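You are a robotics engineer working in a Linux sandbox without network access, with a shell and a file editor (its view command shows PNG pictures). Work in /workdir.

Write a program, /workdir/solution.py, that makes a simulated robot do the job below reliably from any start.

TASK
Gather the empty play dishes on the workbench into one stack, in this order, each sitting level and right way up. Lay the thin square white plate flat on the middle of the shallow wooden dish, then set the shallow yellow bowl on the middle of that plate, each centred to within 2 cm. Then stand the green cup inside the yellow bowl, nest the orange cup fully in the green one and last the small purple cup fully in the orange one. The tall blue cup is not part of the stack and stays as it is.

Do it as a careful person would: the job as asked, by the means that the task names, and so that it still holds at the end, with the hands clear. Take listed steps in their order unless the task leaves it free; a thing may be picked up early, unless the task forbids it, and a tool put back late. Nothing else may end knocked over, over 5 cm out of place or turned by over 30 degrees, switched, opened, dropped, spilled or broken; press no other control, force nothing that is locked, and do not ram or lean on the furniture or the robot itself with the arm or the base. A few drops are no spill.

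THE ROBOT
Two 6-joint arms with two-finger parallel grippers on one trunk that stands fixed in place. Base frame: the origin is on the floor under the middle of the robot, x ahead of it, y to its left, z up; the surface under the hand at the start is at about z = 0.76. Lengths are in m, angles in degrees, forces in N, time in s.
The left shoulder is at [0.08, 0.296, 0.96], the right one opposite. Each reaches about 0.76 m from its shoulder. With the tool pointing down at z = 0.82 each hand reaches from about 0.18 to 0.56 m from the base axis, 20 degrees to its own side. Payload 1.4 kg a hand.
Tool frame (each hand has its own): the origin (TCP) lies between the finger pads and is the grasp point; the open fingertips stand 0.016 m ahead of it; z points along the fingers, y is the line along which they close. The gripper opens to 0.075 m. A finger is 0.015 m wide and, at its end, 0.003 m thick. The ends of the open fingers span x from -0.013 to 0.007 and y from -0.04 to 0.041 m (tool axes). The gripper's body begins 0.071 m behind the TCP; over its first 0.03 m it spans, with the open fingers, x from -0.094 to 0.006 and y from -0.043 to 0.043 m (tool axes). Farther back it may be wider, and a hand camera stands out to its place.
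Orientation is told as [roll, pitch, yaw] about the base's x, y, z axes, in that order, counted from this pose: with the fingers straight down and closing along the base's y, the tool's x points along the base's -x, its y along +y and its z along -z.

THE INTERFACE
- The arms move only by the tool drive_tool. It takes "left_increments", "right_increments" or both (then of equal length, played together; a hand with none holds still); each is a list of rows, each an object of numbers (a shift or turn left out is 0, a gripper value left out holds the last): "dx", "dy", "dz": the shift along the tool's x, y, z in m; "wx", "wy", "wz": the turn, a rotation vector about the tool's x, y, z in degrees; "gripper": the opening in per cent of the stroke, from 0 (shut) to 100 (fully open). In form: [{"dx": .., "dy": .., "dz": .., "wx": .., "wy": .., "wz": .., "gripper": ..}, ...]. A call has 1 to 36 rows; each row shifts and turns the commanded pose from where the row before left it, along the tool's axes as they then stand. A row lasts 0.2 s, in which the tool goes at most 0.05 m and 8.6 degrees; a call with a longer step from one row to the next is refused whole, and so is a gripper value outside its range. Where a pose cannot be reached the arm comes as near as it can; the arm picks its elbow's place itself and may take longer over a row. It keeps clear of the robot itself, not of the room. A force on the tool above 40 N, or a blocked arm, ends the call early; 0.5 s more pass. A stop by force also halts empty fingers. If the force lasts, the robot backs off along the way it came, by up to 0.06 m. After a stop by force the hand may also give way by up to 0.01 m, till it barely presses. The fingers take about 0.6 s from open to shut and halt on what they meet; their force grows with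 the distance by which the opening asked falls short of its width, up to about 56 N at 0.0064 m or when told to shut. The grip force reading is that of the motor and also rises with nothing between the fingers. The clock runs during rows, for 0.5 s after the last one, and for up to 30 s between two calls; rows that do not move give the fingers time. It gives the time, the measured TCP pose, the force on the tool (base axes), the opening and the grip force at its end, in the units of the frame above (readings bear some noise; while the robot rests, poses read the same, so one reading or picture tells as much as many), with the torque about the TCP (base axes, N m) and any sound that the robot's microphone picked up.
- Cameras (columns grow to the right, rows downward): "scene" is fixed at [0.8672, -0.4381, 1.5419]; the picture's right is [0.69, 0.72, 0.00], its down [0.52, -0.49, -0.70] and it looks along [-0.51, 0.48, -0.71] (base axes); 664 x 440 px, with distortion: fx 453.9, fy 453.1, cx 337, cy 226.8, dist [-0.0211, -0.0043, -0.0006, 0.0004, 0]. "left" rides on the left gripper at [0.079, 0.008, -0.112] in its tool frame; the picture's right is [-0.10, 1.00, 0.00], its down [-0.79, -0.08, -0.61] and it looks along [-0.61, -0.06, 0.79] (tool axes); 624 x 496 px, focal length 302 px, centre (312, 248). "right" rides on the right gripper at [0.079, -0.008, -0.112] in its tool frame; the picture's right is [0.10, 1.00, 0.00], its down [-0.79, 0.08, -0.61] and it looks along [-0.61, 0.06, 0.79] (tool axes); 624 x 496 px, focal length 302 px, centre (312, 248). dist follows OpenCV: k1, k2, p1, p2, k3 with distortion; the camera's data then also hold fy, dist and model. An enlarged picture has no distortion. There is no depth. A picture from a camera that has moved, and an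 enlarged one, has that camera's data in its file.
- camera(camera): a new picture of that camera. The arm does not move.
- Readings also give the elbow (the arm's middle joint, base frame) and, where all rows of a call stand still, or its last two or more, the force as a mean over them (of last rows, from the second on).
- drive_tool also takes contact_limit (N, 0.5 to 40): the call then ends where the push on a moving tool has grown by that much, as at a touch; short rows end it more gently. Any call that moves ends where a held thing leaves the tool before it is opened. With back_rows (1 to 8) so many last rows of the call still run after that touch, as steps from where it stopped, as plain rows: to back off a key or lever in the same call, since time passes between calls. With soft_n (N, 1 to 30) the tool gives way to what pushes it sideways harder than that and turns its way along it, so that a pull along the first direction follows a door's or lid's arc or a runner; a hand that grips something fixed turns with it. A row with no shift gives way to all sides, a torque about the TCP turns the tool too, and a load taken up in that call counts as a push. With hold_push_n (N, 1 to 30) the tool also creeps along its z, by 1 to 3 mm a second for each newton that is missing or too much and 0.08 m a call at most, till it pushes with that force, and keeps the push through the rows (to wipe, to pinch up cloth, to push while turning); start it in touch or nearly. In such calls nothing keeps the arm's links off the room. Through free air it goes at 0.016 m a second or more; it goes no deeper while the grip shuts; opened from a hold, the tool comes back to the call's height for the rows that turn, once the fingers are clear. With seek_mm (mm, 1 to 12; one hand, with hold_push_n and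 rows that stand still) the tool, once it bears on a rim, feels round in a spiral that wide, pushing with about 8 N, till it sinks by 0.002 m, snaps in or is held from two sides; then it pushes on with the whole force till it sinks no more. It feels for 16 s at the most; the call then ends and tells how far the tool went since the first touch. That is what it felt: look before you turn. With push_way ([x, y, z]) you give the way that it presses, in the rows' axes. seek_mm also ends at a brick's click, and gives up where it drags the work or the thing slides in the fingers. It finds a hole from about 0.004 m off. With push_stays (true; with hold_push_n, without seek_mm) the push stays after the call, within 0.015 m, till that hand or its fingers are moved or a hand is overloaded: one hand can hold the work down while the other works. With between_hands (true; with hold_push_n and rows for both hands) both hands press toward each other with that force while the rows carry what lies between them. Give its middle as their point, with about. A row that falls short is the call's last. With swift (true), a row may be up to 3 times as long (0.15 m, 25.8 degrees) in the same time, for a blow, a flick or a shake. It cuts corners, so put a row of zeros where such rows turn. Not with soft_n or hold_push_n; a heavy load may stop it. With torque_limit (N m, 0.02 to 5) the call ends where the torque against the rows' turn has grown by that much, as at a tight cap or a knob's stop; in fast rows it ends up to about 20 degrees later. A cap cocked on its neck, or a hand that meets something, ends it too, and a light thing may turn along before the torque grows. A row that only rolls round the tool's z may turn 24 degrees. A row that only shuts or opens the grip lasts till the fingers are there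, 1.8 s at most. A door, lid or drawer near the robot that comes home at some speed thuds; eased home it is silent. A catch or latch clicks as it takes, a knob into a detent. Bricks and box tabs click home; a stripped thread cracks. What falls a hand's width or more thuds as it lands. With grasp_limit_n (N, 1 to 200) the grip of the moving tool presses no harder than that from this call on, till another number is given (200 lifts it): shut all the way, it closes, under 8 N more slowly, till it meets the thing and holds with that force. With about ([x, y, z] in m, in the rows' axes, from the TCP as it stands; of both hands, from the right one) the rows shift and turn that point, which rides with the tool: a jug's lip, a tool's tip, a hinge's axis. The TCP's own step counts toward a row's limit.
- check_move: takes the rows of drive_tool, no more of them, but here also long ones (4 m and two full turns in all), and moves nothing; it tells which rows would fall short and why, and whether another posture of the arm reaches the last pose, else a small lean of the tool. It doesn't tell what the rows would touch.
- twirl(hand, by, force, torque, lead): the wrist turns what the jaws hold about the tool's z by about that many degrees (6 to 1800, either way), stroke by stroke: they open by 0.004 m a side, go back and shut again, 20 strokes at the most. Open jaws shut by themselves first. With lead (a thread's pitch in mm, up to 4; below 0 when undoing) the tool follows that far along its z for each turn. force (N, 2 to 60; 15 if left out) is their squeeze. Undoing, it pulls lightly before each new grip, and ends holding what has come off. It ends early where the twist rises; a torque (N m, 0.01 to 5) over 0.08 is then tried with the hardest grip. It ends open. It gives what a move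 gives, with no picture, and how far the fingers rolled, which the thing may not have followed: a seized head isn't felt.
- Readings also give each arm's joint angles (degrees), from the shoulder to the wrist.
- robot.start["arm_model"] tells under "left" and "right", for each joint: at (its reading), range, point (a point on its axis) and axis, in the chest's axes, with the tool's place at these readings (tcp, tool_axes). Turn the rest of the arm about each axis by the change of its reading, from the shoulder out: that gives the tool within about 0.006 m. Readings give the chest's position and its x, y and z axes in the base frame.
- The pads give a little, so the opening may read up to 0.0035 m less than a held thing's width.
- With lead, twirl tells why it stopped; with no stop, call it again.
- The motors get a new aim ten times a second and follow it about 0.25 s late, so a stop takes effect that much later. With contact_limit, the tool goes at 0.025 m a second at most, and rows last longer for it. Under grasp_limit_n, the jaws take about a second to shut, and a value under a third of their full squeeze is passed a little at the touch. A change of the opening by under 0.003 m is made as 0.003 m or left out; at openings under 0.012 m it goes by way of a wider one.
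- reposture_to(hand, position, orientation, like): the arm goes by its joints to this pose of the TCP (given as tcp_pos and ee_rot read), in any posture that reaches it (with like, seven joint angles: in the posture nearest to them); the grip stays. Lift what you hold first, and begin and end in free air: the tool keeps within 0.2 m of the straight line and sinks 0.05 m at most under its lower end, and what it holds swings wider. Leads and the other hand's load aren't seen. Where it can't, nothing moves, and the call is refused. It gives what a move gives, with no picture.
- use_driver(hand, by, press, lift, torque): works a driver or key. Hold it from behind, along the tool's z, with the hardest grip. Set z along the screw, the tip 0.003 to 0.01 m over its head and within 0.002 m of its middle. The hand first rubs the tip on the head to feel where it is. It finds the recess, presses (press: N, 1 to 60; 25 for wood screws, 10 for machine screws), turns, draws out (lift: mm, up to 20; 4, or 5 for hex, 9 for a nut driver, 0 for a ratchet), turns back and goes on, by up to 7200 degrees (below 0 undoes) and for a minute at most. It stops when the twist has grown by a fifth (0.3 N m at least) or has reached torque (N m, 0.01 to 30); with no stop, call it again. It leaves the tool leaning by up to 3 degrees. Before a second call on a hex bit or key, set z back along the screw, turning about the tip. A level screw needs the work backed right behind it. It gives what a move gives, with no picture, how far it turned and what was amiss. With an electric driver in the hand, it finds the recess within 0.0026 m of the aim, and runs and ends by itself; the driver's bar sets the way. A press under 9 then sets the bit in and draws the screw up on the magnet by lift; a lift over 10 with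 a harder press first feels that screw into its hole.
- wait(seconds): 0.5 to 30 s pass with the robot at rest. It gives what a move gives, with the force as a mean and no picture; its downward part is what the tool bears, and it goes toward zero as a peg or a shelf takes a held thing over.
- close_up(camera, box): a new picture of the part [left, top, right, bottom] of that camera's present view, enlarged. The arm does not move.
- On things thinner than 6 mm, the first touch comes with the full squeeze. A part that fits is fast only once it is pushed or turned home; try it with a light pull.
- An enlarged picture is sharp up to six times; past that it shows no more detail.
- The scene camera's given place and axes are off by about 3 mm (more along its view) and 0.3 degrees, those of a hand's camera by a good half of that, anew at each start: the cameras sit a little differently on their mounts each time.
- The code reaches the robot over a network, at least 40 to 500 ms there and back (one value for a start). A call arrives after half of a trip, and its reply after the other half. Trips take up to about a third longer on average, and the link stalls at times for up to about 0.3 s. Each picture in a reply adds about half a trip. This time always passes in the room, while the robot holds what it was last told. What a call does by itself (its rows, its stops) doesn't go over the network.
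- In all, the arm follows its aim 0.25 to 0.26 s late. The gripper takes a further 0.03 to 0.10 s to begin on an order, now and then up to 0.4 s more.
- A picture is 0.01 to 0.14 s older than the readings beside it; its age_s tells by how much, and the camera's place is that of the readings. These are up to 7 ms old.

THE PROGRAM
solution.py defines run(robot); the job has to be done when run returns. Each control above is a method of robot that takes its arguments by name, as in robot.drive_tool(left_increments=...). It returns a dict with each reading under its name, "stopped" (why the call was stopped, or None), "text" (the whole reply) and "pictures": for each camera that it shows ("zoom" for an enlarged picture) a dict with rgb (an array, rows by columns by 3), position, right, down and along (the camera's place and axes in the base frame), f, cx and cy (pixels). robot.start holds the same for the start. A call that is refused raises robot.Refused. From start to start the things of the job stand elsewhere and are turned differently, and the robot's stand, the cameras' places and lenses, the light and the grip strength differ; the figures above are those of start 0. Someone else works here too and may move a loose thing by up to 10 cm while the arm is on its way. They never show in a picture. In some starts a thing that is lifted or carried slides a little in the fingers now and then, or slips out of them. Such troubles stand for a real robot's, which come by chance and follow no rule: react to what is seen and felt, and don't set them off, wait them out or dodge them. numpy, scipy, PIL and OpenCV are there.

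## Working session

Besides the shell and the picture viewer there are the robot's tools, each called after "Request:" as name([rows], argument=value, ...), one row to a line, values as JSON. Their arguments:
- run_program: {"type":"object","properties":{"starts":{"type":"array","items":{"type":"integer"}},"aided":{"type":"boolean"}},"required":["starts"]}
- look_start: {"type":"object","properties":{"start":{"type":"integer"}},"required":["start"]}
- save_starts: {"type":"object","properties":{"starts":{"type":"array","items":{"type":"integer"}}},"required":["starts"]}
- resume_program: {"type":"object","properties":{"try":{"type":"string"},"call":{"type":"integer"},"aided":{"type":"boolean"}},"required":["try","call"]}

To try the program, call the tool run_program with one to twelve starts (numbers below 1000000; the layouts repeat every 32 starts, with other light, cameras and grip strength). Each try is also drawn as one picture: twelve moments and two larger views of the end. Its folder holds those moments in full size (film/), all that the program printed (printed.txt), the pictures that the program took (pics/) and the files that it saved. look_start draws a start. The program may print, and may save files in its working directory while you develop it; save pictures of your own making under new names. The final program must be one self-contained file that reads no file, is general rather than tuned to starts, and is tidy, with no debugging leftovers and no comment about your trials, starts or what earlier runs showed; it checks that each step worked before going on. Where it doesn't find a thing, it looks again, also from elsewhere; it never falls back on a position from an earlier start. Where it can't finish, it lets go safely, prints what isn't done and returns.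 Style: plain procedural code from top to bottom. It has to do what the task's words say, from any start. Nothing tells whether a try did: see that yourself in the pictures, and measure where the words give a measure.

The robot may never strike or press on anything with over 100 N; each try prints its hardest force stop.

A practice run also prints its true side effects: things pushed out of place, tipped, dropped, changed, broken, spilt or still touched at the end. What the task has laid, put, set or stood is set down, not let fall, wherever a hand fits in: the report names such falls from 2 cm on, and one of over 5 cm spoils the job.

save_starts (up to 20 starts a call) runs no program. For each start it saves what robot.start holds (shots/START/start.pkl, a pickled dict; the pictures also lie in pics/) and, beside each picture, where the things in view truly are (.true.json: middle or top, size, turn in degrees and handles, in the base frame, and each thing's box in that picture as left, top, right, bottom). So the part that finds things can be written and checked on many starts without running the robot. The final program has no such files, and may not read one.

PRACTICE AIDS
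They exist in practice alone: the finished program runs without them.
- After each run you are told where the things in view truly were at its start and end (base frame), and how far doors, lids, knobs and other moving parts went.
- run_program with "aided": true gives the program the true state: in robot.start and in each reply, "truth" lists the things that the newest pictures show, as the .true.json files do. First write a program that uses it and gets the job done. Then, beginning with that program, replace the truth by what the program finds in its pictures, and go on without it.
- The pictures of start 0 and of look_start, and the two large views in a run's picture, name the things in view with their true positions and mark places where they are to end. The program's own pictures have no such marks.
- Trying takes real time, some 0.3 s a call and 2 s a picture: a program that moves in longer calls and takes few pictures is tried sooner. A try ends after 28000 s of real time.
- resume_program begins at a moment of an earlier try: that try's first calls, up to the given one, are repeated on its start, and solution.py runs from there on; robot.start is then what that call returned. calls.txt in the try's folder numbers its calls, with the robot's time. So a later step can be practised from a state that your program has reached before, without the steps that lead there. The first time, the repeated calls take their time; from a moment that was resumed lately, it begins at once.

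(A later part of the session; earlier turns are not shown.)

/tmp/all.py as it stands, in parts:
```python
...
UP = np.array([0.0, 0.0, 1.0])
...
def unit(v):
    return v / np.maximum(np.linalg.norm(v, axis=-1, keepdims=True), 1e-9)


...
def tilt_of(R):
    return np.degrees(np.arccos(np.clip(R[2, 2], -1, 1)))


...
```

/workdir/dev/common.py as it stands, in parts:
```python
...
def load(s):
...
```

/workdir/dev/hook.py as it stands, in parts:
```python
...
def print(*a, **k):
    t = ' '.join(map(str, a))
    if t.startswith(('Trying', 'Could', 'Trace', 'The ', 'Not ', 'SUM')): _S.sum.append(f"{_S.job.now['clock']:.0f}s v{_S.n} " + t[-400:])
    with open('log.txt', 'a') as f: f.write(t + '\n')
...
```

```bash
cd /workdir; grep -v "pick_out" runs/056_start305/log.txt | cut -c1-210 | head -110
```

```text
   8.0 park:travel l rows 36 at [ 218.1  576.5 1069.2] miss [-2.  -0.7  0.4] F [ 0.7 -1.  -2. ] open 75.1 gf 0.0 q [60  0 85 70  1  0] 
  11.2 park:travel r rows 12 at [ 286.4 -525.6 1070.2] miss [0.  0.8 1.4] F [ 1.6 -0.8  0.4] open 75.1 gf 0.1 q [-45   0  85  70   0   0] 
  v001 still_ther plate  a 0.83 s 1.00 dp [-0.3 -2.4  0. ] dr [ 0.  -0.  -0.1] | true [ 550. -250.  862.] tilt 0 err [  1.8 -15.6   0. ]
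  v001 still_ther plate  a 0.83 s 1.00 dp [ 4.4 -8.3  0.2] dr [ 0.   0.  -0.4] | true [ 550. -250.  862.] tilt 0 err [  1.6 -14.5   0.2]
  29.2 take_plate:travel r rows 30 at [ 482.8 -194.9  972.7] miss [ 0.6 -1.8 -5.6] F [-1.1 -0.5  1.7] open 75.1 gf 0.0 q [ 36  32  96  24 -73 -29] 
  v018 sight      plate  a 0.35 s 0.95 dp [-7.4 -7.4 -2.4] dr [ 0.6  0.1 -0.9] | true [ 550. -250.  862.] tilt 0 err [ -5.6 -22.9  -2.4]
  v018 sight      plate  a 1.00 s 0.80 dp [-3.  24.2 -4.8] dr [ 2.5 -0.9  1.1] | true [ 550. -250.  862.] tilt 0 err [-1.2  8.6 -4.8]
  v018 sight      plate  a 1.00 s 0.80 dp [-3.  24.2 -4.8] dr [ 2.5 -0.9  1.1] | true [ 550. -250.  862.] tilt 0 err [-1.2  8.6 -4.8]
  v018 sight      plate  a 1.00 s 0.80 dp [-3.  24.2 -4.8] dr [ 2.5 -0.9  1.1] | true [ 550. -250.  862.] tilt 0 err [-1.2  8.6 -4.8]
  v018 sight      plate  a 1.00 s 0.80 dp [-3.  24.2 -4.8] dr [ 2.5 -0.9  1.1] | true [ 550. -250.  862.] tilt 0 err [-1.2  8.6 -4.8]
     error right [  5.9 -17.8   3.7] [-2.5  0.9 -1.1]
  33.7 take_plate:reach r rows 13 at [ 481.7 -194.   888.7] miss [-0.5 -0.9  0.5] F [-0.5 -1.6  0.4] open 75.1 gf 0.0 q [ 39  42 101  12 -74 -24] 
  v019 sight      plate  a 0.92 s 1.00 dp [ 0.6  1.  -0.2] dr [ 0.3 -0.3 -0. ] | true [ 550. -250.  862.] tilt 0 err [  2.4 -14.6  -0.2]
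     error right [  5.4 -18.7   3.9] [-2.8  1.2 -1.1]
  35.8 take_plate:reach r rows 4 at [ 496.2 -207.2  890.3] miss [0.  0.2 2. ] F [ 1.8  2.8 -1.2] open 75.1 gf 0.1 q [ 36  42 102   3 -72 -32] 
  v020 sight      plate  a 0.84 s 1.00 dp [-0.4 -1.6  4. ] dr [ 0.1 -0.1  0. ] | true [ 550. -250.  862.] tilt 0 err [  1.4 -17.1   4. ]
     error right [  5.9 -17.1  -0.1] [-2.9  1.3 -1.1]
  38.0 take_plate:reach r rows 5 at [ 508.  -218.3  888.2] miss [ 0.6  0.5 -0. ] F [ 2.8  3.  -1.5] open 75.1 gf 0.1 q [ 34  42 104  -4 -71 -37] 
  39.6 take_plate:reach r rows 4 at [ 516.5 -230.1  887.7] miss [-0.7 -1.3 -0.5] F [-1.3 -1.5  1.3] open 75.1 gf 0.0 q [ 32  42 104  -8 -69 -41] 
  v021 sight      plate  a 0.94 s 0.99 dp [-0.1  0.2  1.1] dr [-0.2  0.   0.2] | true [ 550. -250.  862.] tilt 0 err [  1.7 -15.4   1.1]
     error right [  6.1 -17.3  -1. ] [-2.7  1.3 -1.2]
  43.9 take_plate:grip r rows 11 at [ 516.3 -230.8  884.8] miss [-1.  -1.9 -3.5] F [-2.4 -1.1  1.3] open 3.0 gf 53.9 q [ 32  42 104  -7 -70 -40] 
  45.9 take_plate:drive r rows 6 at [ 517.6 -230.1  920.1] miss [1.3 0.7 0.3] F [ 1.2 -0.5 -3.6] open 3.0 gf 53.7 q [ 32  37 102  -1 -69 -40] 
  53.9 lay_plate:travel r rows 36 at [501.3 -58.  884.8] miss [-1.1 -0.  15.7] F [-1.2  0.   1.4] open 3.0 gf 54.1 q [ 23  25 119 -17  38 -78] 
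  55.1 lay_plate:travel r rows 2 at [500.9 -58.4 867.3] miss [-1.5 -0.4 -1.8] F [-1.  -0.2  2.1] open 3.0 gf 54.4 q [ 23  28 121 -21  38 -78] 
  v022 watch_plat plate  a 0.74 s 0.88 dp [-6.8 13.4 -2.6] dr [-3.   4.1 -1. ] | true [516.  -4. 820.] tilt 51 err [-1.3  4.2 13.4]
  v022 watch_plat plate  a 0.91 s 0.91 dp [-6.6 13.3 -5.7] dr [-0.1  4.3 -1. ] | true [516.  -4. 820.] tilt 51 err [-1.   4.  10.3]
  v022 watch_plat plate  a 0.91 s 0.91 dp [-6.6 13.3 -5.7] dr [-0.1  4.3 -1. ] | true [516.  -4. 820.] tilt 51 err [-1.   4.  10.4]
     error right [ 1.2 -3.6 -5.3] [-2.8  5.6 -2.2]
  v022 watch_plat dish   a 0.54 s 0.86 dp [-0.1 -1.7  0.4] dr [-0.3 -0.2 -0.2] | true [528.  -4. 766.] tilt 0 err [ 1.3 -9.1 -0.1]
Trying again: the dish is not where it was.
  57.2 back_off:grip r rows 3 at [495.9 -44.8 863. ] miss [-6.5 13.1 -6. ] F [-0.6  0.4  2. ] open 3.0 gf 54.1 q [ 23  28 121 -21  38 -78] 
  58.5 back_off:drive r rows 3 at [500.2 -58.8 866. ] miss [-0.7 -0.4 -1.2] F [ 2.8  2.  -2. ] open 3.0 gf 53.6 q [ 21  27 123 -25  40 -82] 
  66.6 stand_by:travel r rows 36 at [ 518.2 -230.1  959. ] miss [ 1.9  0.7 14.3] F [-0.2  0.9  1.7] open 3.0 gf 54.3 q [ 30  31 107 -14 -69 -50] 
  67.8 stand_by:travel r rows 2 at [ 517.9 -230.   946.7] miss [1.6 0.8 2. ] F [0.  0.3 2.2] open 3.0 gf 54.3 q [ 30  32 108 -16 -69 -50] 
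  v024 still_ther dish   a 0.68 s 1.00 dp [ 0.1 -2.1  0.4] dr [-0.6 -0.4  0. ] | true [528.  -4. 766.] tilt 0 err [ 1.5 -9.5 -0.1]
  v024 still_ther dish   a 0.68 s 1.00 dp [ 1.1 -1.2  0.3] dr [-0.6 -0.4  1.7] | true [528.  -4. 766.] tilt 0 err [ 1.5 -9.5 -0.2]
Trying again: the dish is out of reach.
  70.2 back_off:grip r rows 3 at [ 517.8 -230.   946.5] miss [1.5 0.8 1.8] F [-0.4  0.1  2.1] open 3.0 gf 54.0 q [ 30  32 108 -16 -69 -50] 
  71.8 stand_by:travel r rows 4 at [ 516.4 -230.7  943.6] miss [ 0.1  0.1 -1.1] F [-2.5 -2.4  0.6] open 3.0 gf 54.1 q [ 30  33 107 -13 -69 -49] 
  v026 still_ther dish   a 0.71 s 1.00 dp [0.  0.  0.3] dr [-0.6 -0.3  0. ] | true [528.  -4. 766.] tilt 0 err [ 1.5 -9.5 -0.2]
  v026 still_ther dish   a 0.71 s 1.00 dp [-1.  -0.9  0.4] dr [-0.6 -0.3  1.8] | true [528.  -4. 766.] tilt 0 err [ 1.5 -9.4 -0.1]
Trying again: the dish is out of reach.
  74.3 back_off:grip r rows 3 at [ 516.5 -230.6  943.7] miss [ 0.2  0.2 -1. ] F [-2.3 -2.9  0.3] open 3.0 gf 53.9 q [ 30  33 107 -13 -69 -50] 
  78.9 stand_by:travel r rows 19 at [421.3 -12.2 944. ] miss [ 0.8 -0.3 -0.7] F [-0.8 -0.2  1.3] open 3.0 gf 54.0 q [ 60  35 109 -24 -71 -58] 
  v028 still_ther dish   a 0.53 s 1.00 dp [ 0.3 -0.4  0.3] dr [-0.5 -0.4 -0.1] | true [528.  -4. 766.] tilt 0 err [ 1.8 -9.8 -0.2]
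  v028 still_ther dish   a 0.53 s 1.00 dp [-10.7  -3.3   0.4] dr [-0.5 -0.4 -1.3] | true [528.  -4. 766.] tilt 0 err [ 1.8 -9.8 -0.1]
  92.5 lay_plate:travel r rows 36 at [501.7 -58.  869.7] miss [-0.7  0.6  0.7] F [-0.7  0.6  1.9] open 3.0 gf 54.4 q [ 21  27 123 -25  39 -81] 
  v036 watch_plat plate  a 0.96 s 0.83 dp [ 0.6 -0.6 -1.9] dr [ 0.1  0.1 -0.1] | true [524. -15. 828.] tilt 46 err [-0.8  1.6  9.2]
  v036 watch_plat plate  a 0.96 s 0.83 dp [ 0.6 -0.6 -1.9] dr [ 0.1  0.1 -0.1] | true [524. -15. 828.] tilt 46 err [-0.8  1.6  9.2]
  v036 watch_plat plate  a 0.96 s 0.83 dp [ 0.6 -0.6 -1.9] dr [ 0.1  0.1 -0.1] | true [524. -15. 828.] tilt 46 err [-0.8  1.6  9.2]
     error right [ 1.8 -4.2 -7.2] [-2.7  5.7 -2.2]
  v036 watch_plat dish   a 0.53 s 0.85 dp [-0.1 -1.3  0.4] dr [-0.3 -0.2 -0.1] | true [528.  -4. 766.] tilt 0 err [ 1.4 -9.4 -0.1]
Trying again: the dish is not where it was.
  94.6 back_off:grip r rows 3 at [502.3 -58.7 867.7] miss [-0.2 -0.1 -1.4] F [0.8 0.3 2.2] open 3.0 gf 53.9 q [ 21  27 123 -25  40 -81] 
  95.8 back_off:drive r rows 2 at [501.4 -58.  868.8] miss [-0.3 -0.  -1. ] F [ 3.4  1.9 -1.4] open 3.0 gf 53.3 q [ 21  27 123 -25  39 -82] 
 103.8 stand_by:travel r rows 36 at [420.9 -12.6 943.5] miss [ 0.4 -0.7 -1.3] F [-1.3 -1.8  2.2] open 3.0 gf 54.0 q [ 60  34 109 -23 -71 -56] 
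  v038 still_ther dish   a 0.52 s 1.00 dp [ 0.4 -1.9  0.3] dr [-0.3 -0.3  0.1] | true [528.  -4. 766.] tilt 0 err [  1.9 -10.   -0.2]
  v038 still_ther dish   a 0.53 s 1.00 dp [-10.6  -4.9   0.3] dr [-0.3 -0.3 -1.2] | true [528.  -4. 766.] tilt 0 err [  1.9 -10.   -0.2]
 117.6 lay_plate:travel r rows 36 at [501.6 -58.4 871.5] miss [-0.9  0.2  2.4] F [0.2 0.5 2. ] open 3.0 gf 53.6 q [ 21  26 123 -24  39 -82] 
  v046 watch_plat plate  a 0.97 s 0.84 dp [ 0.9 -3.  -2.3] dr [ 0.1 -0.1  0.1] | true [523. -16. 831.] tilt 46 err [ 0.4 -0.5  7. ]
  v046 watch_plat plate  a 0.97 s 0.84 dp [ 0.9 -3.  -2.3] dr [ 0.1 -0.1  0.1] | true [523. -16. 831.] tilt 46 err [ 0.4 -0.5  7. ]
  v046 watch_plat plate  a 0.97 s 0.84 dp [ 0.9 -3.  -2.3] dr [ 0.1 -0.1  0.1] | true [523. -16. 831.] tilt 46 err [ 0.4 -0.5  7. ]
     error right [ 2.7 -7.3 -9.7] [-2.6  5.6 -2.1]
  v046 watch_plat dish   a 0.55 s 0.86 dp [-0.1 -1.3  0.4] dr [-0.3 -0.2 -0.1] | true [528.  -4. 766.] tilt 0 err [ 1.4 -9.4 -0.1]
 120.1 lay_plate:reach r rows 5 at [502.4 -58.2 844.7] miss [ 0.   0.4 -0.3] F [-0.7  0.3  1.1] open 3.0 gf 54.3 q [ 21  31 123 -29  39 -81] 
  v047 watch_plat plate  a 0.96 s 0.84 dp [ 1.2 -2.9 -0.7] dr [-0.2 -0.2 -0.2] | true [524. -14. 807.] tilt 46 err [-0.  -1.7  6.3]
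  v047 watch_plat plate  a 0.96 s 0.84 dp [ 1.2 -2.9 -0.7] dr [-0.2 -0.2 -0.2] | true [524. -14. 807.] tilt 46 err [-0.  -1.7  6.3]
  v047 watch_plat plate  a 0.96 s 0.84 dp [ 1.2 -2.9 -0.7] dr [-0.2 -0.2 -0.2] | true [524. -14. 807.] tilt 46 err [-0.  -1.7  6.3]
     error right [  3.6 -10.  -10.3] [-2.7  5.4 -2.3]
  v047 watch_plat dish   a 0.56 s 0.84 dp [-0.1 -1.   0.5] dr [-0.4 -0.2 -0.2] | true [528.  -4. 766.] tilt 0 err [ 1.4 -9.1 -0. ]
 122.3 lay_plate:reach r rows 3 at [502.4 -59.7 836.1] miss [-0.  -1.2  0.1] F [ 0.6 -1.5  2. ] open 3.0 gf 54.0 q [ 22  32 123 -30  39 -81] 
 123.7 lay_plate:touch_down r rows 3 at [504.4 -59.  834.2] miss [2.  0.7 3.1] F [-0.7 -1.   2.8] open 3.0 gf 54.1 q [ 22  33 123 -31  39 -81] 
 125.1 lay_plate:touch_down r rows 3 at [506.  -57.1 833.3] miss [1.6 1.9 4.1] F [-1.7 -0.5  3.8] open 3.0 gf 54.3 q [ 22  34 123 -33  39 -81] 
 126.5 lay_plate:touch_down r rows 3 at [507.8 -56.5 832. ] miss [1.8 0.6 3.7] F [-0.3 -0.7  4.5] open 3.0 gf 54.4 q [ 22  34 123 -35  39 -81] 
     error right [  3.6 -10.  -17.3] [-2.7  5.4 -2.3]
 128.1 lay_plate:drive r rows 4 at [496.7 -61.4 836.3] miss [-5.7 -2.9 -0.8] F [-0.1  0.1 -2.8] open 3.0 gf 54.4 q [ 22  30 124 -26  39 -81] 
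  v048 watch_plat plate  a 0.98 s 0.81 dp [ 2.  -8.4  0.1] dr [ 0.1 -0.4  0.3] | true [516. -15. 805.] tilt 48 err [ 2.6 -9.9 -0.5]
  v048 watch_plat plate  a 0.98 s 0.81 dp [ 2.  -8.4  0.1] dr [ 0.1 -0.4  0.3] | true [516. -15. 805.] tilt 48 err [ 2.6 -9.9 -0.5]
  v048 watch_plat plate  a 0.98 s 0.81 dp [ 2.  -8.4  0.1] dr [ 0.1 -0.4  0.3] | true [516. -15. 805.] tilt 48 err [ 2.6 -9.9 -0.5]
     error right [  5.6 -18.6 -17.4] [-2.6  5.  -2. ]
  v048 watch_plat dish   a 0.52 s 0.86 dp [-0.1 -1.2  0.4] dr [-0.3 -0.2 -0.4] | true [528.  -4. 766.] tilt 0 err [ 1.4 -9.3 -0.1]
Trying again: the dish is not where it was.
 130.2 back_off:grip r rows 3 at [498.7 -69.9 836.3] miss [ -3.7 -11.3  -0.8] F [ 1.   0.4 -2.7] open 3.0 gf 54.7 q [ 22  30 124 -26  39 -81] 
 132.2 back_off:drive r rows 6 at [503.5 -57.7 873.3] miss [2.  0.7 1.8] F [ 1.3 -0.7 -2.1] open 3.0 gf 53.7 q [ 24  25 121 -21  37 -80] 
 140.2 stand_by:travel r rows 36 at [ 512.9 -389.8  942.8] miss [ 0.5  1.2 -2. ] F [0.1 0.3 2. ] open 3.0 gf 53.8 q [ 12  30 105   0 -69 -41] 
  v050 still_ther dish   a 0.75 s 1.00 dp [ 0.2 -0.8  0.4] dr [-0.8 -0.4  0.3] | true [528.  -4. 766.] tilt 0 err [ 1.7 -8.8 -0.1]
  v050 still_ther dish   a 0.74 s 1.00 dp [-0.8  0.2  0.4] dr [-0.8 -0.3  1.9] | true [528.  -4. 766.] tilt 0 err [ 1.7 -8.9 -0.1]
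Trying again: the dish is out of reach.
 142.6 back_off:grip r rows 3 at [ 512.9 -389.9  942.6] miss [ 0.5  1.1 -2.2] F [-0.8  0.1  1.3] open 3.0 gf 53.7 q [ 12  30 105   0 -69 -41] 
 149.3 stand_by:travel r rows 29 at [424.1 -10.6 945.7] miss [3.6 1.4 0.9] F [ 0.5 -1.5  1.2] open 3.0 gf 54.4 q [ 62  35 103 -14 -72 -54] 
  v052 still_ther dish   a 0.56 s 1.00 dp [ 0.1 -0.7  0.4] dr [-0.5 -0.4 -0.3] | true [528.  -4. 766.] tilt 0 err [ 1.8 -9.6 -0.1]
  v052 still_ther dish   a 0.56 s 1.00 dp [1.1 0.2 0.4] dr [-0.5 -0.4  1.6] | true [528.  -4. 766.] tilt 0 err [ 1.8 -9.6 -0.1]
Trying again: the dish is out of reach.
 151.7 back_off:grip r rows 3 at [424.1 -10.6 945.6] miss [3.6 1.4 0.8] F [-0.6 -1.   1.7] open 3.0 gf 54.2 q [ 62  35 103 -14 -72 -54] 
 155.3 stand_by:travel r rows 14 at [299.   92.7 941.6] miss [-1.2 -1.3 -3.2] F [-0.2  0.4  1.4] open 3.0 gf 53.9 q [ 81  36 104 -18 -73 -58] 
 163.9 set_aside:travel r rows 36 at [ 449.3 -352.9  952.5] miss [ 5.  12.4 90.9] F [ 2.   0.3 -0.6] open 3.0 gf 53.7 q [ 11  -3 127   6 -36 -14] 
 166.3 set_aside:travel r rows 8 at [ 441.7 -364.3  858.3] miss [-2.6  1.  -3.3] F [ 0.  -0.2  2.5] open 3.0 gf 54.6 q [  9   9 139 -16 -35 -13] 
 167.7 set_aside:reach r rows 3 at [ 444.4 -366.1  845.6] miss [ 0.1 -0.8 -0. ] F [ 0.5 -0.3  1.2] open 3.0 gf 53.8 q [  9  12 140 -22 -35 -13] 
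 169.0 set_aside:touch_down r rows 3 at [ 444.8 -366.4  841.6] miss [ 0.4 -0.3  1. ] F [-0.7  0.4  2.2] open 3.0 gf 53.7 q [  9  13 141 -23 -35 -13] 
 170.4 set_aside:touch_down r rows 3 at [ 444.4 -366.3  836.1] miss [-0.4  0.1 -0.5] F [-0.3  0.8  1.9] open 3.0 gf 54.0 q [  9  14 141 -24 -35 -13] 
 171.8 set_aside:touch_down r rows 3 at [ 444.2 -366.5  830.9] miss [-0.2 -0.2 -0.2] F [ 0.4 -0.5  1.6] open 3.0 gf 54.4 q [  9  15 141 -26 -35 -13] 
 173.2 set_aside:touch_down r rows 3 at [ 444.6 -365.8  826.1] miss [0.4 0.7 0.2] F [-0.2  0.2  1.4] open 3.0 gf 54.0 q [  9  16 142 -27 -35 -13] 
 174.5 set_aside:touch_down r rows 3 at [ 444.5 -366.2  822.1] miss [-0.1 -0.4  1. ] F [0.  0.6 2.5] open 3.0 gf 54.3 q [  9  17 142 -28 -35 -13] 
 175.9 set_aside:touch_down r rows 3 at [ 447.  -367.4  821.4] miss [ 2.5 -1.2  4.3] F [-1.7 -0.3  4.2] open 3.0 gf 53.6 q [  9  18 142 -30 -36 -13] 
 177.3 set_aside:touch_down r rows 3 at [ 449.4 -368.7  820.8] miss [ 2.4 -1.3  4.4] F [-1.   0.2  4.6] open 3.0 gf 53.9 q [  9  19 142 -32 -37 -14] 
     error right [  5.6 -18.6  -8.6] [-2.6  5.  -2. ]
 178.6 let_plate_down:grip r rows 2 at [ 449.8 -368.7  829.3] miss [ 2.8 -1.3 12.9] F [-0.9 -0.2  3.5] open 3.5 gf 13.7 q [  9  19 142 -33 -37 -14] 
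 179.7 let_plate_down:grip r rows 2 at [ 449.8 -369.1  829.1] miss [ 2.8 -1.7 12.7] F [-1.4  0.2  2.1] open 3.8 gf 5.8 q [  9  19 142 -33 -37 -14] 
 181.7 let_plate_down:grip r rows 3 at [ 447.  -367.4  823.1] miss [0.  0.  6.7] F [-1.3 -0.1  1.4] open 13.8 gf 0.1 q [  9  20 142 -33 -36 -14] 
```

```bash
cd /workdir; cat > dev/t40.py <<'E'
import sys,pickle,glob
for f in ('p1_head','p2_vision'): exec(open(f'/workdir/dev/{f}.py').read())
np.set_printoptions(precision=1,suppress=True,linewidth=200)
good=[];bad=[]
for run in sorted(glob.glob('/workdir/runs/04[1-9]*')+glob.glob('/workdir/runs/05*')):
    try: log=pickle.load(open(run+'/fits.pkl','rb'))
    except Exception: continue
    by={}
    for e in log:
        if e['kind']=='dish' and 'dish' in e['T']: by.setdefault((e['n'],e['by']),[]).append(e)
    first=None
    for (n,b),es in by.items():
        e=max(es,key=lambda e:e['result'][1]); (p,R),a,s=e['result']
        err=(p-np.array(e['T']['dish']['centre']))[:2]*1000
        if first is None and a>0.55: first=err
        d=np.linalg.norm(err-(first if first is not None else 0))
        (good if d<6 else bad).append((a,s,b,run[-12:],n,round(d)))
for name,L in (('good',good),('bad',bad)):
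    print(name,len(L))
    for b in set(x[2] for x in L):
        A=np.array([x[0] for x in L if x[2]==b]); print('  ',b,len(A),np.percentile(A,[0,1,5,25,50,75,95,100])*100)
print(sorted([(round(x[0],2),round(x[1],2))+x[2:] for x in good])[:25])
print(sorted([(round(x[0],2),round(x[1],2))+x[2:] for x in bad],reverse=True)[:30])
print(log[0]['T']['plate'])
E
python3 dev/t40.py
```

```text
good 632
   watch_plate 178 [52.4 53.5 57.7 80.  85.4 90.7 94.4 96.6]
   still_there 391 [52.5 61.3 67.9 82.  89.5 93.1 95.8 98.5]
   pick_out 63 [55.  55.5 70.8 85.6 89.8 93.1 94.7 96. ]
bad 40
   pick_out 40 [ 0.   0.   0.   6.4 21.4 28.7 39.1 50.9]
[(np.float64(0.52), 0.86, 'watch_plate', '056_start305', 48, 2), (np.float64(0.53), 0.85, 'watch_plate', '056_start305', 36, 2), (np.float64(0.53), 1.0, 'still_there', '056_start305', 28, 2), (np.float64(0.53), 1.0, 'still_there', '056_start305', 38, 3), (np.float64(0.54), 0.86, 'watch_plate', '056_start305', 22, 2), (np.float64(0.55), 0.86, 'watch_plate', '056_start305', 46, 2), (np.float64(0.55), 1.0, 'pick_out', '056_start305', 29, 1), (np.float64(0.56), 0.82, 'watch_plate', '048_start221', 18, 1), (np.float64(0.56), 0.84, 'watch_plate', '056_start305', 47, 2), (np.float64(0.56), 0.88, 'watch_plate', '050_start214', 27, 1), (np.float64(0.56), 0.89, 'watch_plate', '050_start214', 26, 0), (np.float64(0.56), 1.0, 'pick_out', '056_start305', 39, 1), (np.float64(0.56), 1.0, 'still_there', '056_start305', 52, 2), (np.float64(0.58), 0.75, 'watch_plate', '048_start221', 19, 1), (np.float64(0.58), 0.76, 'watch_plate', '044_start221', 19, 1), (np.float64(0.58), 0.81, 'watch_plate', '054_start248', 29, 0), (np.float64(0.58), 0.89, 'watch_plate', '050_start214', 25, 0), (np.float64(0.59), 0.8, 'watch_plate', '044_start221', 18, 1), (np.float64(0.59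), 0.86, 'still_there', '044_start105', 74, 1), (np.float64(0.59), 0.86, 'watch_plate', '054_start248', 27, 0), (np.float64(0.62), 0.8, 'watch_plate', '054_start248', 28, 0), (np.float64(0.62), 0.81, 'still_there', '050_start214', 38, 0), (np.float64(0.62), 0.81, 'still_there', '050_start214', 73, 0), (np.float64(0.62), 0.82, 'still_there', '050_start214', 52, 0), (np.float64(0.62), 0.82, 'still_there', '050_start214', 63, 0)]
[(np.float64(0.51), 1.0, 'pick_out', '054_start231', 4, 17), (np.float64(0.42), 1.0, 'pick_out', '054_start254', 5, 17), (np.float64(0.39), 0.76, 'pick_out', '048_start221', 4, 186), (np.float64(0.39), 0.76, 'pick_out', '044_start221', 4, 186), (np.float64(0.38), 1.0, 'pick_out', '054_start254', 8, 269), (np.float64(0.33), 0.94, 'pick_out', '048_start221', 5, 233), (np.float64(0.33), 0.94, 'pick_out', '044_start221', 5, 233), (np.float64(0.32), 1.0, 'pick_out', '050_start214', 8, 13), (np.float64(0.31), 1.0, 'pick_out', '054_start231', 8, 510), (np.float64(0.29), 1.0, 'pick_out', '054_start254', 4, 240), (np.float64(0.29), 0.94, 'pick_out', '054_start254', 6, 233), (np.float64(0.25), 1.0, 'pick_out', '056_start305', 33, 16), (np.float64(0.24), 1.0, 'pick_out', '054_start231', 6, 516), (np.float64(0.24), 1.0, 'pick_out', '054_start231', 5, 543), (np.float64(0.24), 1.0, 'pick_out', '050_start214', 7, 14), (np.float64(0.24), 1.0, 'pick_out', '048_start221', 7, 20), (np.float64(0.24), 1.0, 'pick_out', '044_start221', 7, 20), (np.float64(0.23), 1.0, 'pick_out', '056_start305', 43, 16), (np.float64(0.23), 1.0, 'pick_out', '050_start214', 4, 16), (np.float64(0.21), 1.0, 'pick_out', '054_start254', 7, 201), (np.float64(0.21), 1.0, 'pick_out', '054_start231', 7, 9), (np.float64(0.19), 0.73, 'pick_out', '056_start305', 8, 131), (np.float64(0.17), 0.75, 'pick_out',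 '048_start221', 6, 180), (np.float64(0.17), 0.75, 'pick_out', '044_start221', 6, 180), (np.float64(0.12), 0.96, 'pick_out', '050_start214', 5, 296), (np.float64(0.1), 1.0, 'pick_out', '050_start214', 6, 192), (np.float64(0.08), 1.0, 'pick_out', '056_start305', 7, 160), (np.float64(0.07), 0.94, 'pick_out', '056_start305', 31, 294), (np.float64(0.07), 0.94, 'pick_out', '056_start305', 5, 294), (np.float64(0.06), 1.0, 'pick_out', '056_start305', 6, 197)]
{'name': 'art tile', 'centre': [0.6, -0.25, 0.862], 'size': [0.09, 0.09, 0.004], 'yaw': 90.0, 'tilt': 0, 'foot_top_z': [0.86, 0.864]}
```

```bash
cd /workdir; cat dev/p2_vision.py
```

```text
# ---------------------------------------------------------------- pictures

def colour_gain(picture, otherwise):
    """Gains of the colour channels that give the bench's wood its usual colour."""
    image = cv2.blur(picture["rgb"].astype(np.float32) / 255, (5, 5))
    wood = (abs(cv2.cvtColor(image, cv2.COLOR_RGB2HSV) - [31, 0.54, 0.58]) < [8, 0.16, 0.33]).all(2)
    if wood.mean() < 0.08:
        return otherwise
    return WOOD / np.median(image[wood] / image[wood][:, :1], 0)


def make_view(picture, gain):
    """A picture as a colour-balanced pinhole view."""
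    rgb, f = picture["rgb"], picture["f"]
    if "dist" in picture:
        lens = np.array([[f, 0, picture["cx"]], [0, picture.get("fy", f), picture["cy"]], [0, 0, 1]])
        ideal = np.array([[f, 0, picture["cx"]], [0, f, picture["cy"]], [0, 0, 1]])
        rgb = cv2.undistort(rgb, lens, np.array(picture["dist"], float), None, ideal)
    image = cv2.GaussianBlur((rgb * gain / 255).astype(np.float32), (0, 0), 0.8)
    axes = np.array([picture["right"], picture["down"], picture["along"]], float)
    return {"pos": np.array(picture["position"], float), "axes": Rotation.from_matrix(axes).as_matrix(),
            "f": f, "centre": np.array([picture["cx"], picture["cy"]]) - 0.5, "image": image,
            "hsv": cv2.cvtColor(image, cv2.COLOR_RGB2HSV), "free": np.ones(image.shape[:2], np.float32)}


def project(view, points):
    local = (points - view["pos"]) @ view["axes"].T
    return view["centre"] + view["f"] * local[..., :2] / np.maximum(local[..., 2:], 0.01)


def sample(image, pixels):
    """Interpolated image values at an array of pixels; zero outside the picture."""
    grid = pixels.reshape(-1, pixels.shape[-2], 2).astype(np.float32)
    values = cv2.remap(image, grid[..., 0], grid[..., 1], cv2.INTER_LINEAR)
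    return values.reshape(pixels.shape[:-1] + image.shape[2:])


def colour_mask(view, kind):
    hue, saturation, value = cv2.split(view["hsv"])
    if kind == "plate":
        pale = saturation < np.clip(0.7 - 0.55 * value, 0.33, 0.44)
        mask = pale & (value > 0.2) & ((saturation < 0.15) | (hue < 90))
    else:
        low, high, least = HUES[kind]
        off = abs((hue - (low + high) / 2 + 180) % 360 - 180)
        mask = (off < (high - low) / 2) & (saturation > least) & (value > 0.03)
    if kind == "orange":
        # Where glare fills the red channel, orange turns paler and towards yellow.
        mask |= (value > 0.95) & (hue < 33) & (saturation > 0.57)
    if kind == "purple":
        # Where purple mirrors the wood, it turns to a dull pink.
        mask |= ((hue > 325) | (hue < 5)) & (saturation > 0.2) & (saturation < 0.5)
    if kind == "box":
        # In glare the teal box turns greenish, but then it is bright.
        mask &= (colour_mask(view, "green") == 0) & ((hue > 145) | (value > 0.48))
    return mask.astype(np.float32)


def median_colour(view, points):
    return np.median(sample(view["image"], project(view, points[None]))[0], 0)


def face_mask(view, pose):
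    """What has the very colour that the middle of the plate's face shows."""
    colour = median_colour(view, placed(pose, np.vstack([0.01 * ring(8), 0.02 * ring(16)])))
    return (abs(view["image"] - colour).max(2) < 0.1 * colour.max()).astype(np.float32)


def hidden(view, points, others):
    """Which points lie behind one of the other pieces, given as (kind, pose), or deep in the
    bowl, whose glow changes their colour."""
    result = np.zeros(len(points), bool)
    for kind, (p, R) in others:
        start, ray = (points - p) @ R, (view["pos"] - points) @ R
        if kind == "plate":
            t = (PLATE_THICK / 2 - start[:, 2]) / (ray[:, 2] + 1e-9)
            hit = start + t[:, None] * ray
            result |= (t > 0.005) & (t < 1) & (abs(hit[:, :2]).max(1) < PLATE_HALF + 0.003)
        elif kind in ROUND:
            rim, foot, height = ROUND[kind]
            flare = (rim - foot) / height
            radius = foot + 0.0005 + flare * start[:, 2]
            a = (ray[:, :2] ** 2).sum(1) - (flare * ray[:, 2]) ** 2 + 1e-12
            b = (start[:, :2] * ray[:, :2]).sum(1) - radius * flare * ray[:, 2]
            square = b * b - a * ((start[:, :2] ** 2).sum(1) - radius ** 2)
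            for sign in (1, -1):
                t = (-b + sign * np.sqrt(np.maximum(square, 0))) / a
                z = start[:, 2] + t * ray[:, 2]
                result |= (square > 0) & (t > 0) & (t < 1) & (z > -0.001) & (z < height + 0.001)
            floor = start - start[:, 2:] / (ray[:, 2:] + 1e-9) * ray
            result |= (start[:, 2] < -0.003) & (ray[:, 2] > 0) & (np.hypot(*floor[:, :2].T) < foot)
            if kind == "bowl":
                result |= (abs(start[:, 2] - 0.016) < 0.014) & (np.hypot(*start[:, :2].T) < radius + 0.003)
    return result


def outline(view, kind, pose, others, top_only=False):
    """Visible sample points on a piece's edges, with their outward directions in the picture,
    the width in pixels of the bright rim band (zero on the silhouette) and their weights."""
    local = corners(kind)
    n = len(local) // 2
    points = placed(pose, local[:n] if top_only else local)
    hull = cv2.convexHull(project(view, points).astype(np.float32), returnPoints=False)[:, 0]
    pairs = [] if kind == "dish" else list(zip(hull, np.roll(hull, -1)))
    edges = [(points[a], points[b], 0.0, 1.0 if kind == "plate" or max(a, b) < n else 0.4) for a, b in pairs]
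    if kind != "plate" and (view["pos"] - points[0]) @ pose[1][:, 2] > 0.01:
        band = 0.0035 if kind == "dish" else WALL
        middle = points if kind == "dish" else placed(pose, local - WALL / 2 * np.vstack([ring(n), ring(n)]))
        edges += [(middle[a], middle[(a + 1) % n], band, 1.0) for a in range(n)
                  if (a, (a + 1) % n) not in pairs and ((a + 1) % n, a) not in pairs]
    rows = []
    for a, b, band, weight in edges:
        along = np.diff(project(view, np.array([a, b])), axis=0)[0]
        count = int(np.clip(np.linalg.norm(along) / 4, 1, 60))
        normal = unit(np.array([along[1], -along[0]]))
        across = band * unit(np.cross(b - a, pose[1][:, 2]))
        width = abs((project(view, a + across) - project(view, a)) @ normal)
        traits = [*normal, max(width, 1.5) if band else 0, weight, weight / (1 + count / 10)]
        rows += [[*(a + t * (b - a)), *traits] for t in (np.arange(count) + 0.5) / count]
    rows = np.array(rows)
    seen = sample(view["free"], project(view, rows[None, :, :3]))[0] > 0.99
    rows = rows[seen & ~hidden(view, rows[:, :3], others)]
    return rows[:, :3], rows[:, 3:5], rows[:, 5], rows[:, 6:].T, len(rows) / len(seen)


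def find_edges(view, mask, pixels, normals, widths, reach, by_colour, faintest):
    """How far along its normal each sample's edge lies, and whether one was found."""
    steps = np.arange(-reach, reach + 0.01, 0.5)

    def profile(image, shift):
        offsets = steps[None, :] + np.reshape(shift, (-1, 1))
        return sample(image, pixels[:, None] + offsets[..., None] * normals[:, None])

    image = view["image"]
    inside = sum(profile(mask, -k) for k in (1.5, 3, 4.5)) / 3
    outside = sum(profile(mask, k) for k in (1.5, 3, 4.5)) / 3
    if by_colour:
        score = inside - outside - 0.3
    else:
        before, after = profile(image, -0.9), profile(image, 0.9)
        brightness = np.linalg.norm(after + before, axis=2).mean(1, keepdims=True)
        change = np.linalg.norm(after - before, axis=2) / (brightness + 0.1)
        belongs = np.maximum(inside, profile(mask, -8))
        score = 4 * np.sqrt(change) * (belongs > 0.3) * (1 - 0.5 * outside) - 0.4
    light = np.log(image.sum(2) + 0.08)
    side = widths / 2 + 1.2
    crest = (profile(light, -widths / 5) + profile(light, widths / 5)) / 2
    falls = np.array([crest - profile(light, -side), crest - profile(light, side)])
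    ridge = np.sqrt(np.maximum(falls, 0)).sum(0) * (profile(mask, 0) + inside + outside > 0.5) - faintest
    score = np.where(widths[:, None] > 0, ridge, score)
    score = cv2.GaussianBlur(score, (5, 1), 1.0, borderType=cv2.BORDER_REPLICATE)
    best = np.argmax(score * (1 - 0.4 * (steps / reach) ** 2), 1)
    rows, at = np.arange(len(pixels)), np.clip(best, 1, len(steps) - 2)
    left, peak, right = score[rows, at - 1], score[rows, at], score[rows, at + 1]
    shift = np.clip((right - left) / np.maximum(2 * (2 * peak - left - right), 1e-6), -1, 1)
    return steps[at] + 0.5 * shift, (peak > 0) & (best == at)


def refine(view, mask, kind, pose, prior, spread, others, stages, top_only=False):
    """Fit a pose to the picture's edges.  spread holds the six deviations (base axes) expected
    from the prior pose.  Returns the pose, the share of edge points that agree and the share seen."""
    p, R = pose
    agree = seen = 0.0
    # The dish's rim has to stand out from the grain of the bench.
    faintest = 0.65 if kind == "dish" else 0.22
    for reach, by_colour in stages:
        points, normals, widths, (weights, trust), seen = outline(view, kind, (p, R), others, top_only)
        if len(points) < 10:
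            return (p, R), 0.0, seen
        offsets, found = find_edges(view, mask, project(view, points), normals, widths, reach, by_colour, faintest)
        local = (points - view["pos"]) @ view["axes"].T
        depth = local[:, 2:]
        slope = (np.c_[normals, -(normals * local[:, :2]).sum(1) / depth[:, 0]] * view["f"] / depth) @ view["axes"]
        jacobian = np.c_[slope, np.cross(points - p, slope)]
        drift = np.r_[p - prior[0], rotvec_of(R @ prior[1].T)]
        step = np.zeros(6)
        for scale in (1, 0.5, 0.3, 0.25, 0.25):
            w = found * trust / (1 + ((offsets - jacobian @ step) / max(0.6, scale * reach)) ** 2)
            normal = jacobian.T @ (jacobian * w[:, None]) + np.diag(spread ** -2.0)
            step = np.linalg.solve(normal, jacobian.T @ (w * offsets) - drift / spread ** 2)
        p, R = p + step[:3], turn(step[3:]) @ R
        misfit = (offsets - jacobian @ step) / max(1.2, 0.0007 * view["f"] / depth.mean())
        agree = np.average(found / (1 + misfit ** 4), weights=weights)
    return (p, R), agree, seen


def agreement(result):
    return result[1]


def fit(view, kind, prior, spread, others=(), start=None):
    """The pose of a piece near the prior (or near start), with the two shares of refine."""
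    shift, rise, lean, spin = spread
    spread = np.array([shift, shift, rise, *np.radians([lean, lean, spin])])
    start, mask = start or prior, colour_mask(view, kind)
    if kind == "dish":
        view = dict(view, free=view["free"] * (colour_mask(view, "box") + colour_mask(view, "green") == 0))
    size = view["f"] / np.linalg.norm(start[0] - view["pos"])
    reach = float(np.clip(round(0.007 * size), 4, 22))
    coarse = [(reach, True), (reach, True), (max(4, reach // 2), True), (max(4, reach // 3), True)]
    fine = [(max(3, reach // 3), False), (3, False), (3, False), (2.5, False)]
    pose = refine(view, mask, kind, start, prior, spread, others, coarse)[0]
    results = [refine(view, mask, kind, start, prior, spread, others, fine[:1] + fine)] if kind in ROUND else []
    for phase in np.arange(3) * 2 * np.pi / 3 / SIDES[kind] if kind in ROUND else [0.0]:
        spun = turn(phase * UP)
        results.append(refine(view, mask, kind, (pose[0], pose[1] @ spun), (prior[0], prior[1] @ spun),
                              spread, others, fine))
    from_above = unit(view["pos"] - pose[0]) @ pose[1][:, 2] > 0.35
    if kind == "plate" and from_above and rise < 0.005:
        results.append(refine(view, mask, kind, pose, prior, spread, others, fine, top_only=True))
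    elif kind == "plate" and from_above:
        face = mask * face_mask(view, pose)
        pose = refine(view, face, kind, start, prior, spread, others, coarse, top_only=True)[0]
        results.append(refine(view, face, kind, pose, prior, spread, others, fine))
    return max(results, key=agreement)


def best_fit(view, kind, prior, spread, others, starts):
    return max((fit(view, kind, prior, spread, others, start) for start in [prior] + starts), key=agreement)


def best_of(scores, poses, count, apart=0.03):
    """The best few poses that lie well apart."""
    picks = []
    places = np.array([pose[0] for pose in poses])
    scores = np.array(scores, float)
    while len(picks) < count and scores.max() > 0:
        i = scores.argmax()
        picks.append((poses[i], scores[i]))
        scores[np.linalg.norm(places - places[i], axis=1) < apart] = 0
    return picks


def search_colour(view, kind, z, area, rotations, count):
    """Places at height z within area (x, x, y, y) where a piece's silhouette matches its colour."""
    mask = colour_mask(view, kind) * view["free"]
    local = corners(kind)
    x, y = np.meshgrid(np.arange(area[0], area[1], 0.004), np.arange(area[2], area[3], 0.004))
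    grid = np.stack([x, y, z + 0 * x], -1)
    filled = sample(cv2.blur(mask, (9, 9)), project(view, grid + rotations[0] @ local.mean(0)))
    grid = grid[filled > 0.15][:30000]
    if not len(grid):
        return []
    scores = []
    for R in rotations:
        pixels = project(view, grid[:, None] + local @ R.T)
        centre = pixels.mean(1, keepdims=True)
        if kind == "plate":
            rim = np.concatenate([pixels[:, :4] * t + np.roll(pixels[:, :4], 1, 1) * (1 - t)
                                  for t in (0, 0.25, 0.5, 0.75)], 1)
        else:
            rim = np.take_along_axis(pixels, np.argmax(pixels @ ring(14)[:, :2].T, 1)[..., None], 1)
        rings = ((0.4, 0.3), (0.7, 0.35), (0.88, 0.35), (1.15, -0.5), (1.35, -0.5))
        scores.append(sum(w * sample(mask, centre + k * (rim - centre)).mean(1) for k, w in rings))
    poses = [(p, rotations[i]) for p, i in zip(grid, np.argmax(scores, 0))]
    return best_of(np.max(scores, 0), poses, count)


def search_across(view, group, others, reach, count):
    """Poses for the first of a group of pieces, (kind, pose), that shift the group's outlines onto
    their colours: as if the pieces had been shifted, and as if the camera had been turned."""
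    p, R = group[0][1]
    distance = np.linalg.norm(p - view["pos"])
    ray = (p - view["pos"]) / distance
    across = unit(np.cross(ray, view["axes"][1]))
    a, b = np.meshgrid(*[np.arange(-reach, reach, 0.002)] * 2)
    shifts = a.reshape(-1, 1) * across + b.reshape(-1, 1) * np.cross(ray, across)
    turns = turn(np.cross(ray, shifts) / distance)
    scores = np.zeros(len(shifts))
    for kind, pose in group:
        points, normals, widths, _, _ = outline(view, kind, pose, [other for other in others if other[0] != kind])
        if (widths == 0).any():
            mask = cv2.blur(colour_mask(view, kind), (3, 3))
            pixels = project(view, view["pos"] + np.einsum("kij,nj->kni", turns, points[widths == 0] - view["pos"]))
            step = 0.003 * view["f"] / distance * normals[widths == 0]
            contrast = (sample(mask, pixels - step) - sample(mask, pixels + step)) * sample(view["free"], pixels)
            scores += contrast.sum(1) / (len(points) + 30)
    picks = best_of(scores, list(zip(p + shifts, turns @ R)), count, 0.008)
    return [pose for pose, _ in picks] + [(pose[0], R) for pose, _ in picks[:1]]


def search_dish(view, area, count):
    """Places on the bench where four bright ridges on wood form the dish's square."""
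    cell = 0.002
    x, y = np.meshgrid(np.arange(area[0] - 0.1, area[1] + 0.1, cell), np.arange(area[2] - 0.1, area[3] + 0.1, cell))
    pixels = project(view, np.stack([x, y, BENCH + DISH_HEIGHT + 0 * x], -1))
    light = np.log(sample(cv2.GaussianBlur(view["image"].sum(2), (0, 0), 0.5), pixels) + 0.08)
    light = cv2.GaussianBlur(light, (0, 0), 0.8)
    wood = cv2.erode(sample(colour_mask(view, "dish") * view["free"], pixels), np.ones((3, 3)))
    xx, xy, yy = (cv2.Sobel(light, cv2.CV_32F, i, 2 - i) / 4 for i in (2, 1, 0))
    yaws = np.radians(np.arange(0, 90, 3))
    scores = []
    for yaw in yaws:
        sides = []
        for k in range(4):
            c, s = np.cos(yaw + k * np.pi / 2), np.sin(yaw + k * np.pi / 2)
            ridge = np.clip(-(c * c * xx + 2 * c * s * xy + s * s * yy) / 0.025, -0.2, 1) * wood
            total = np.zeros_like(ridge)
            for t in np.linspace(-0.045, 0.045, 12):
                dx, dy = round((DISH_RIM * c - t * s) / cell), round((DISH_RIM * s + t * c) / cell)
                total += np.roll(ridge, (-dy, -dx), (0, 1))
            sides.append(total / 12)
        scores.append(np.sort(sides, 0)[:3].mean(0))
    score, yaw = np.max(scores, 0), yaws[np.argmax(scores, 0)]
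    keep = (score > 0.1) & (score == cv2.dilate(score, np.ones((5, 5))))
    keep &= (x > area[0]) & (x < area[1]) & (y > area[2]) & (y < area[3])
    poses = [upright(a, b, BENCH, c) for a, b, c in zip(x[keep], y[keep], yaw[keep])]
    return best_of(score[keep], poses, count) if poses else []


def search(view, kind, z, area, count=1):
    """Candidate poses, with scores, of a piece that stands level at height z."""
    if kind == "dish":
        return search_dish(view, area, count)
    yaws = np.radians(np.arange(0, 90, 10)) if kind == "plate" else [0.0]
    return search_colour(view, kind, z, area, [turn(yaw * UP) for yaw in yaws], count)


def find_box(view, near):
    """The teal box next to a place, as a block (pose, half sizes), or None."""
    mask = cv2.morphologyEx(colour_mask(view, "box"), cv2.MORPH_CLOSE, np.ones((7, 7)))
    x, y = np.meshgrid(near[0] + np.arange(-0.32, 0.32, 0.01), near[1] + np.arange(-0.32, 0.32, 0.01))
    top = sample(mask, project(view, np.stack([x, y, BENCH + BOX_HEIGHT + 0 * x], -1))) > 0.5
    count, labels = cv2.connectedComponents(cv2.morphologyEx(top.astype(np.uint8), cv2.MORPH_OPEN, np.ones((5, 5))))
    parts = [np.stack([x[labels == i], y[labels == i]], 1) for i in range(1, count)]
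    parts = [part for part in parts if np.ptp(part, axis=0).max() < 0.32]
    if not parts:
        return None
    part = max(parts, key=lambda part: len(part) / np.linalg.norm(part.mean(0) - near[:2]) ** 2)
    middle, size, angle = cv2.minAreaRect(part.astype(np.float32))
    return upright(*middle, BENCH, np.radians(angle)), np.r_[np.array(size) / 2 + 0.015, BOX_HEIGHT]
```

```bash
cd /workdir; python3 dev/show.py 056_start305 22 24 28; cat > dev/t41.py <<'E'
import sys,pickle,glob
for f in ('p1_head','p2_vision'): exec(open(f'/workdir/dev/{f}.py').read())
np.set_printoptions(precision=1,suppress=True,linewidth=200)
rows=[]
for run in sorted(sum([glob.glob('/workdir/runs/'+p+'*') for p in sys.argv[1:]],[])):
    try: log=pickle.load(open(run+'/fits.pkl','rb'))
    except Exception: continue
    idx=[i for i,e in enumerate(log) if e['by']=='watch_plate' and e['kind']=='plate']
    if not idx or 'plate' not in log[idx[-1]]['T']: continue
    n=log[idx[-1]]['n']; e=max([log[i] for i in idx if log[i]['n']==n],key=lambda e:e['result'][1])
    after=[x for x in log[idx[-1]:] if x['n']>n+1 and x['kind']=='plate']
    if not after: continue
    T=after[0]['T']; P,D=T['plate'],T['dish']
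    R=e['result'][0][1]; ahead=unit(R[:,0]*[1,1,0]); slope=tilt_of(R)
    dy=np.radians(D['yaw']); k=np.round((np.arctan2(ahead[1],ahead[0])-dy)/(np.pi/2)); a=dy+k*np.pi/2
    startyaw=np.degrees(np.arctan2(ahead[1],ahead[0])-a); side=np.sign(startyaw)
    ax=np.array([np.cos(a),np.sin(a),0]); ay=np.cross(UP,ax)
    d=(np.array(P['centre'])-D['centre'])*1000
    s=(np.array(e['T']['plate']['centre'])-e['T']['dish']['centre'])*1000
    yaw=((P['yaw']-D['yaw']+45)%90-45)
    rows.append((slope,abs(startyaw),s@ax,side*s@ay,d@ax,side*d@ay,side*yaw,P['tilt'],side))
    print(run[-12:],np.array(rows[-1]))
r=np.array(rows); print(r.mean(0),r.std(0))
E
echo "slope startyaw start(ahead,side) end(ahead,side) yaw tilt side"; python3 dev/t41.py 050 051 052 053 054 056
```

```text
slope startyaw start(ahead,side) end(ahead,side) yaw tilt side
050_start208 [ 56.3  10.1 -13.    6.2   6.9   4.1  -4.    0.    1. ]
050_start209 [55.1 10.5 -6.7  0.8  5.3  3.  -5.   0.  -1. ]
050_start210 [61.2 11.5  0.   6.1  5.9  0.9 -2.   0.  -1. ]
050_start212 [55.2 10.7  4.2  1.4  8.5  2.8 -4.   0.  -1. ]
050_start213 [ 47.8  11.   -2.3   5.4   7.5   6.9 -10.    0.    1. ]
050_start214 [ 55.   10.4  -9.1   2.5   5.3   6.1 -11.    0.    1. ]
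050_start215 [ 54.   11.   -4.3   3.7   4.6   5.3 -10.    0.    1. ]
050_start216 [ 55.5  10.7 -10.4   0.5   8.    5.1 -10.    0.    1. ]
050_start217 [48.6 12.5 -4.8  1.7  9.3  1.7 -4.   0.   1. ]
050_start218 [60.5 11.2  5.4 -0.   6.   4.1 -6.   0.  -1. ]
050_start219 [56.6 10.6 -6.9  3.7  9.5  0.6 -2.   0.  -1. ]
051_start210 [61.1 11.  -0.9  5.9  5.9  0.9 -2.   0.  -1. ]
051_start211 [ 52.5  11.8  -8.5   4.2   4.4   2.4 -11.    0.    1. ]
051_start220 [55.6 12.8 -2.7  4.7  5.4  4.8 -7.   0.   1. ]
051_start222 [ 58.7  10.8  -4.2   3.8   2.7   6.1 -11.    0.    1. ]
051_start223 [53.2 10.5 -5.7  1.3  8.5 -0.4 -3.   0.  -1. ]
051_start225 [ 56.1  12.2  -6.4   5.6   0.5   7.1 -10.    0.    1. ]
051_start226 [ 55.2  10.6  -8.5   1.1   7.3   5.2 -11.    0.    1. ]
051_start227 [ 41.4   9.2 -18.1   1.5   2.6  -2.5  -1.    0.   -1. ]
051_start228 [ 41.   10.4 -17.   -1.9   1.4  -1.7  -1.    0.   -1. ]
051_start230 [ 48.3  10.   -9.7   2.4   4.9   6.4 -14.    0.   -1. ]
051_start239 [58.5 11.1 -3.   1.9  8.1  1.4 -7.   0.   1. ]
054_start224 [54.1 11.8  2.  -0.4  6.7  2.7 -5.   0.  -1. ]
054_start231 [61.6 11.2 -5.   6.   3.   5.  -7.   0.   1. ]
054_start232 [54.4  9.9 -5.6  2.3  7.   3.5 -6.   0.   1. ]
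054_start233 [62.2 10.9  0.3  2.2  7.   4.4 -8.   0.   1. ]
054_start235 [62.7  7.5 -3.8  3.3  4.5  6.7 -4.   0.  -1. ]
054_start248 [ 56.   11.2 -10.9  -1.7   6.1   0.5  -5.    0.    1. ]
054_start252 [53.5 10.6 -5.5  3.3  1.   0.1 -8.   0.   1. ]
054_start253 [ 47.2  10.7  -7.1   1.5   5.1   5.2 -11.    0.    1. ]
054_start254 [ 61.5  11.9  -5.2   2.7   1.7   6.1 -11.    0.    1. ]
054_start261 [47.1  9.5 -9.2  0.7  6.   7.9 -9.   0.  -1. ]
056_start310 [ 55.8   9.9  -8.    0.6   6.7   6.3 -11.    0.    1. ]
[54.7 10.8 -5.8  2.5  5.5  3.6 -7.   0.   0.2] [5.5 1.  5.1 2.2 2.3 2.7 3.6 0.  1. ]
```

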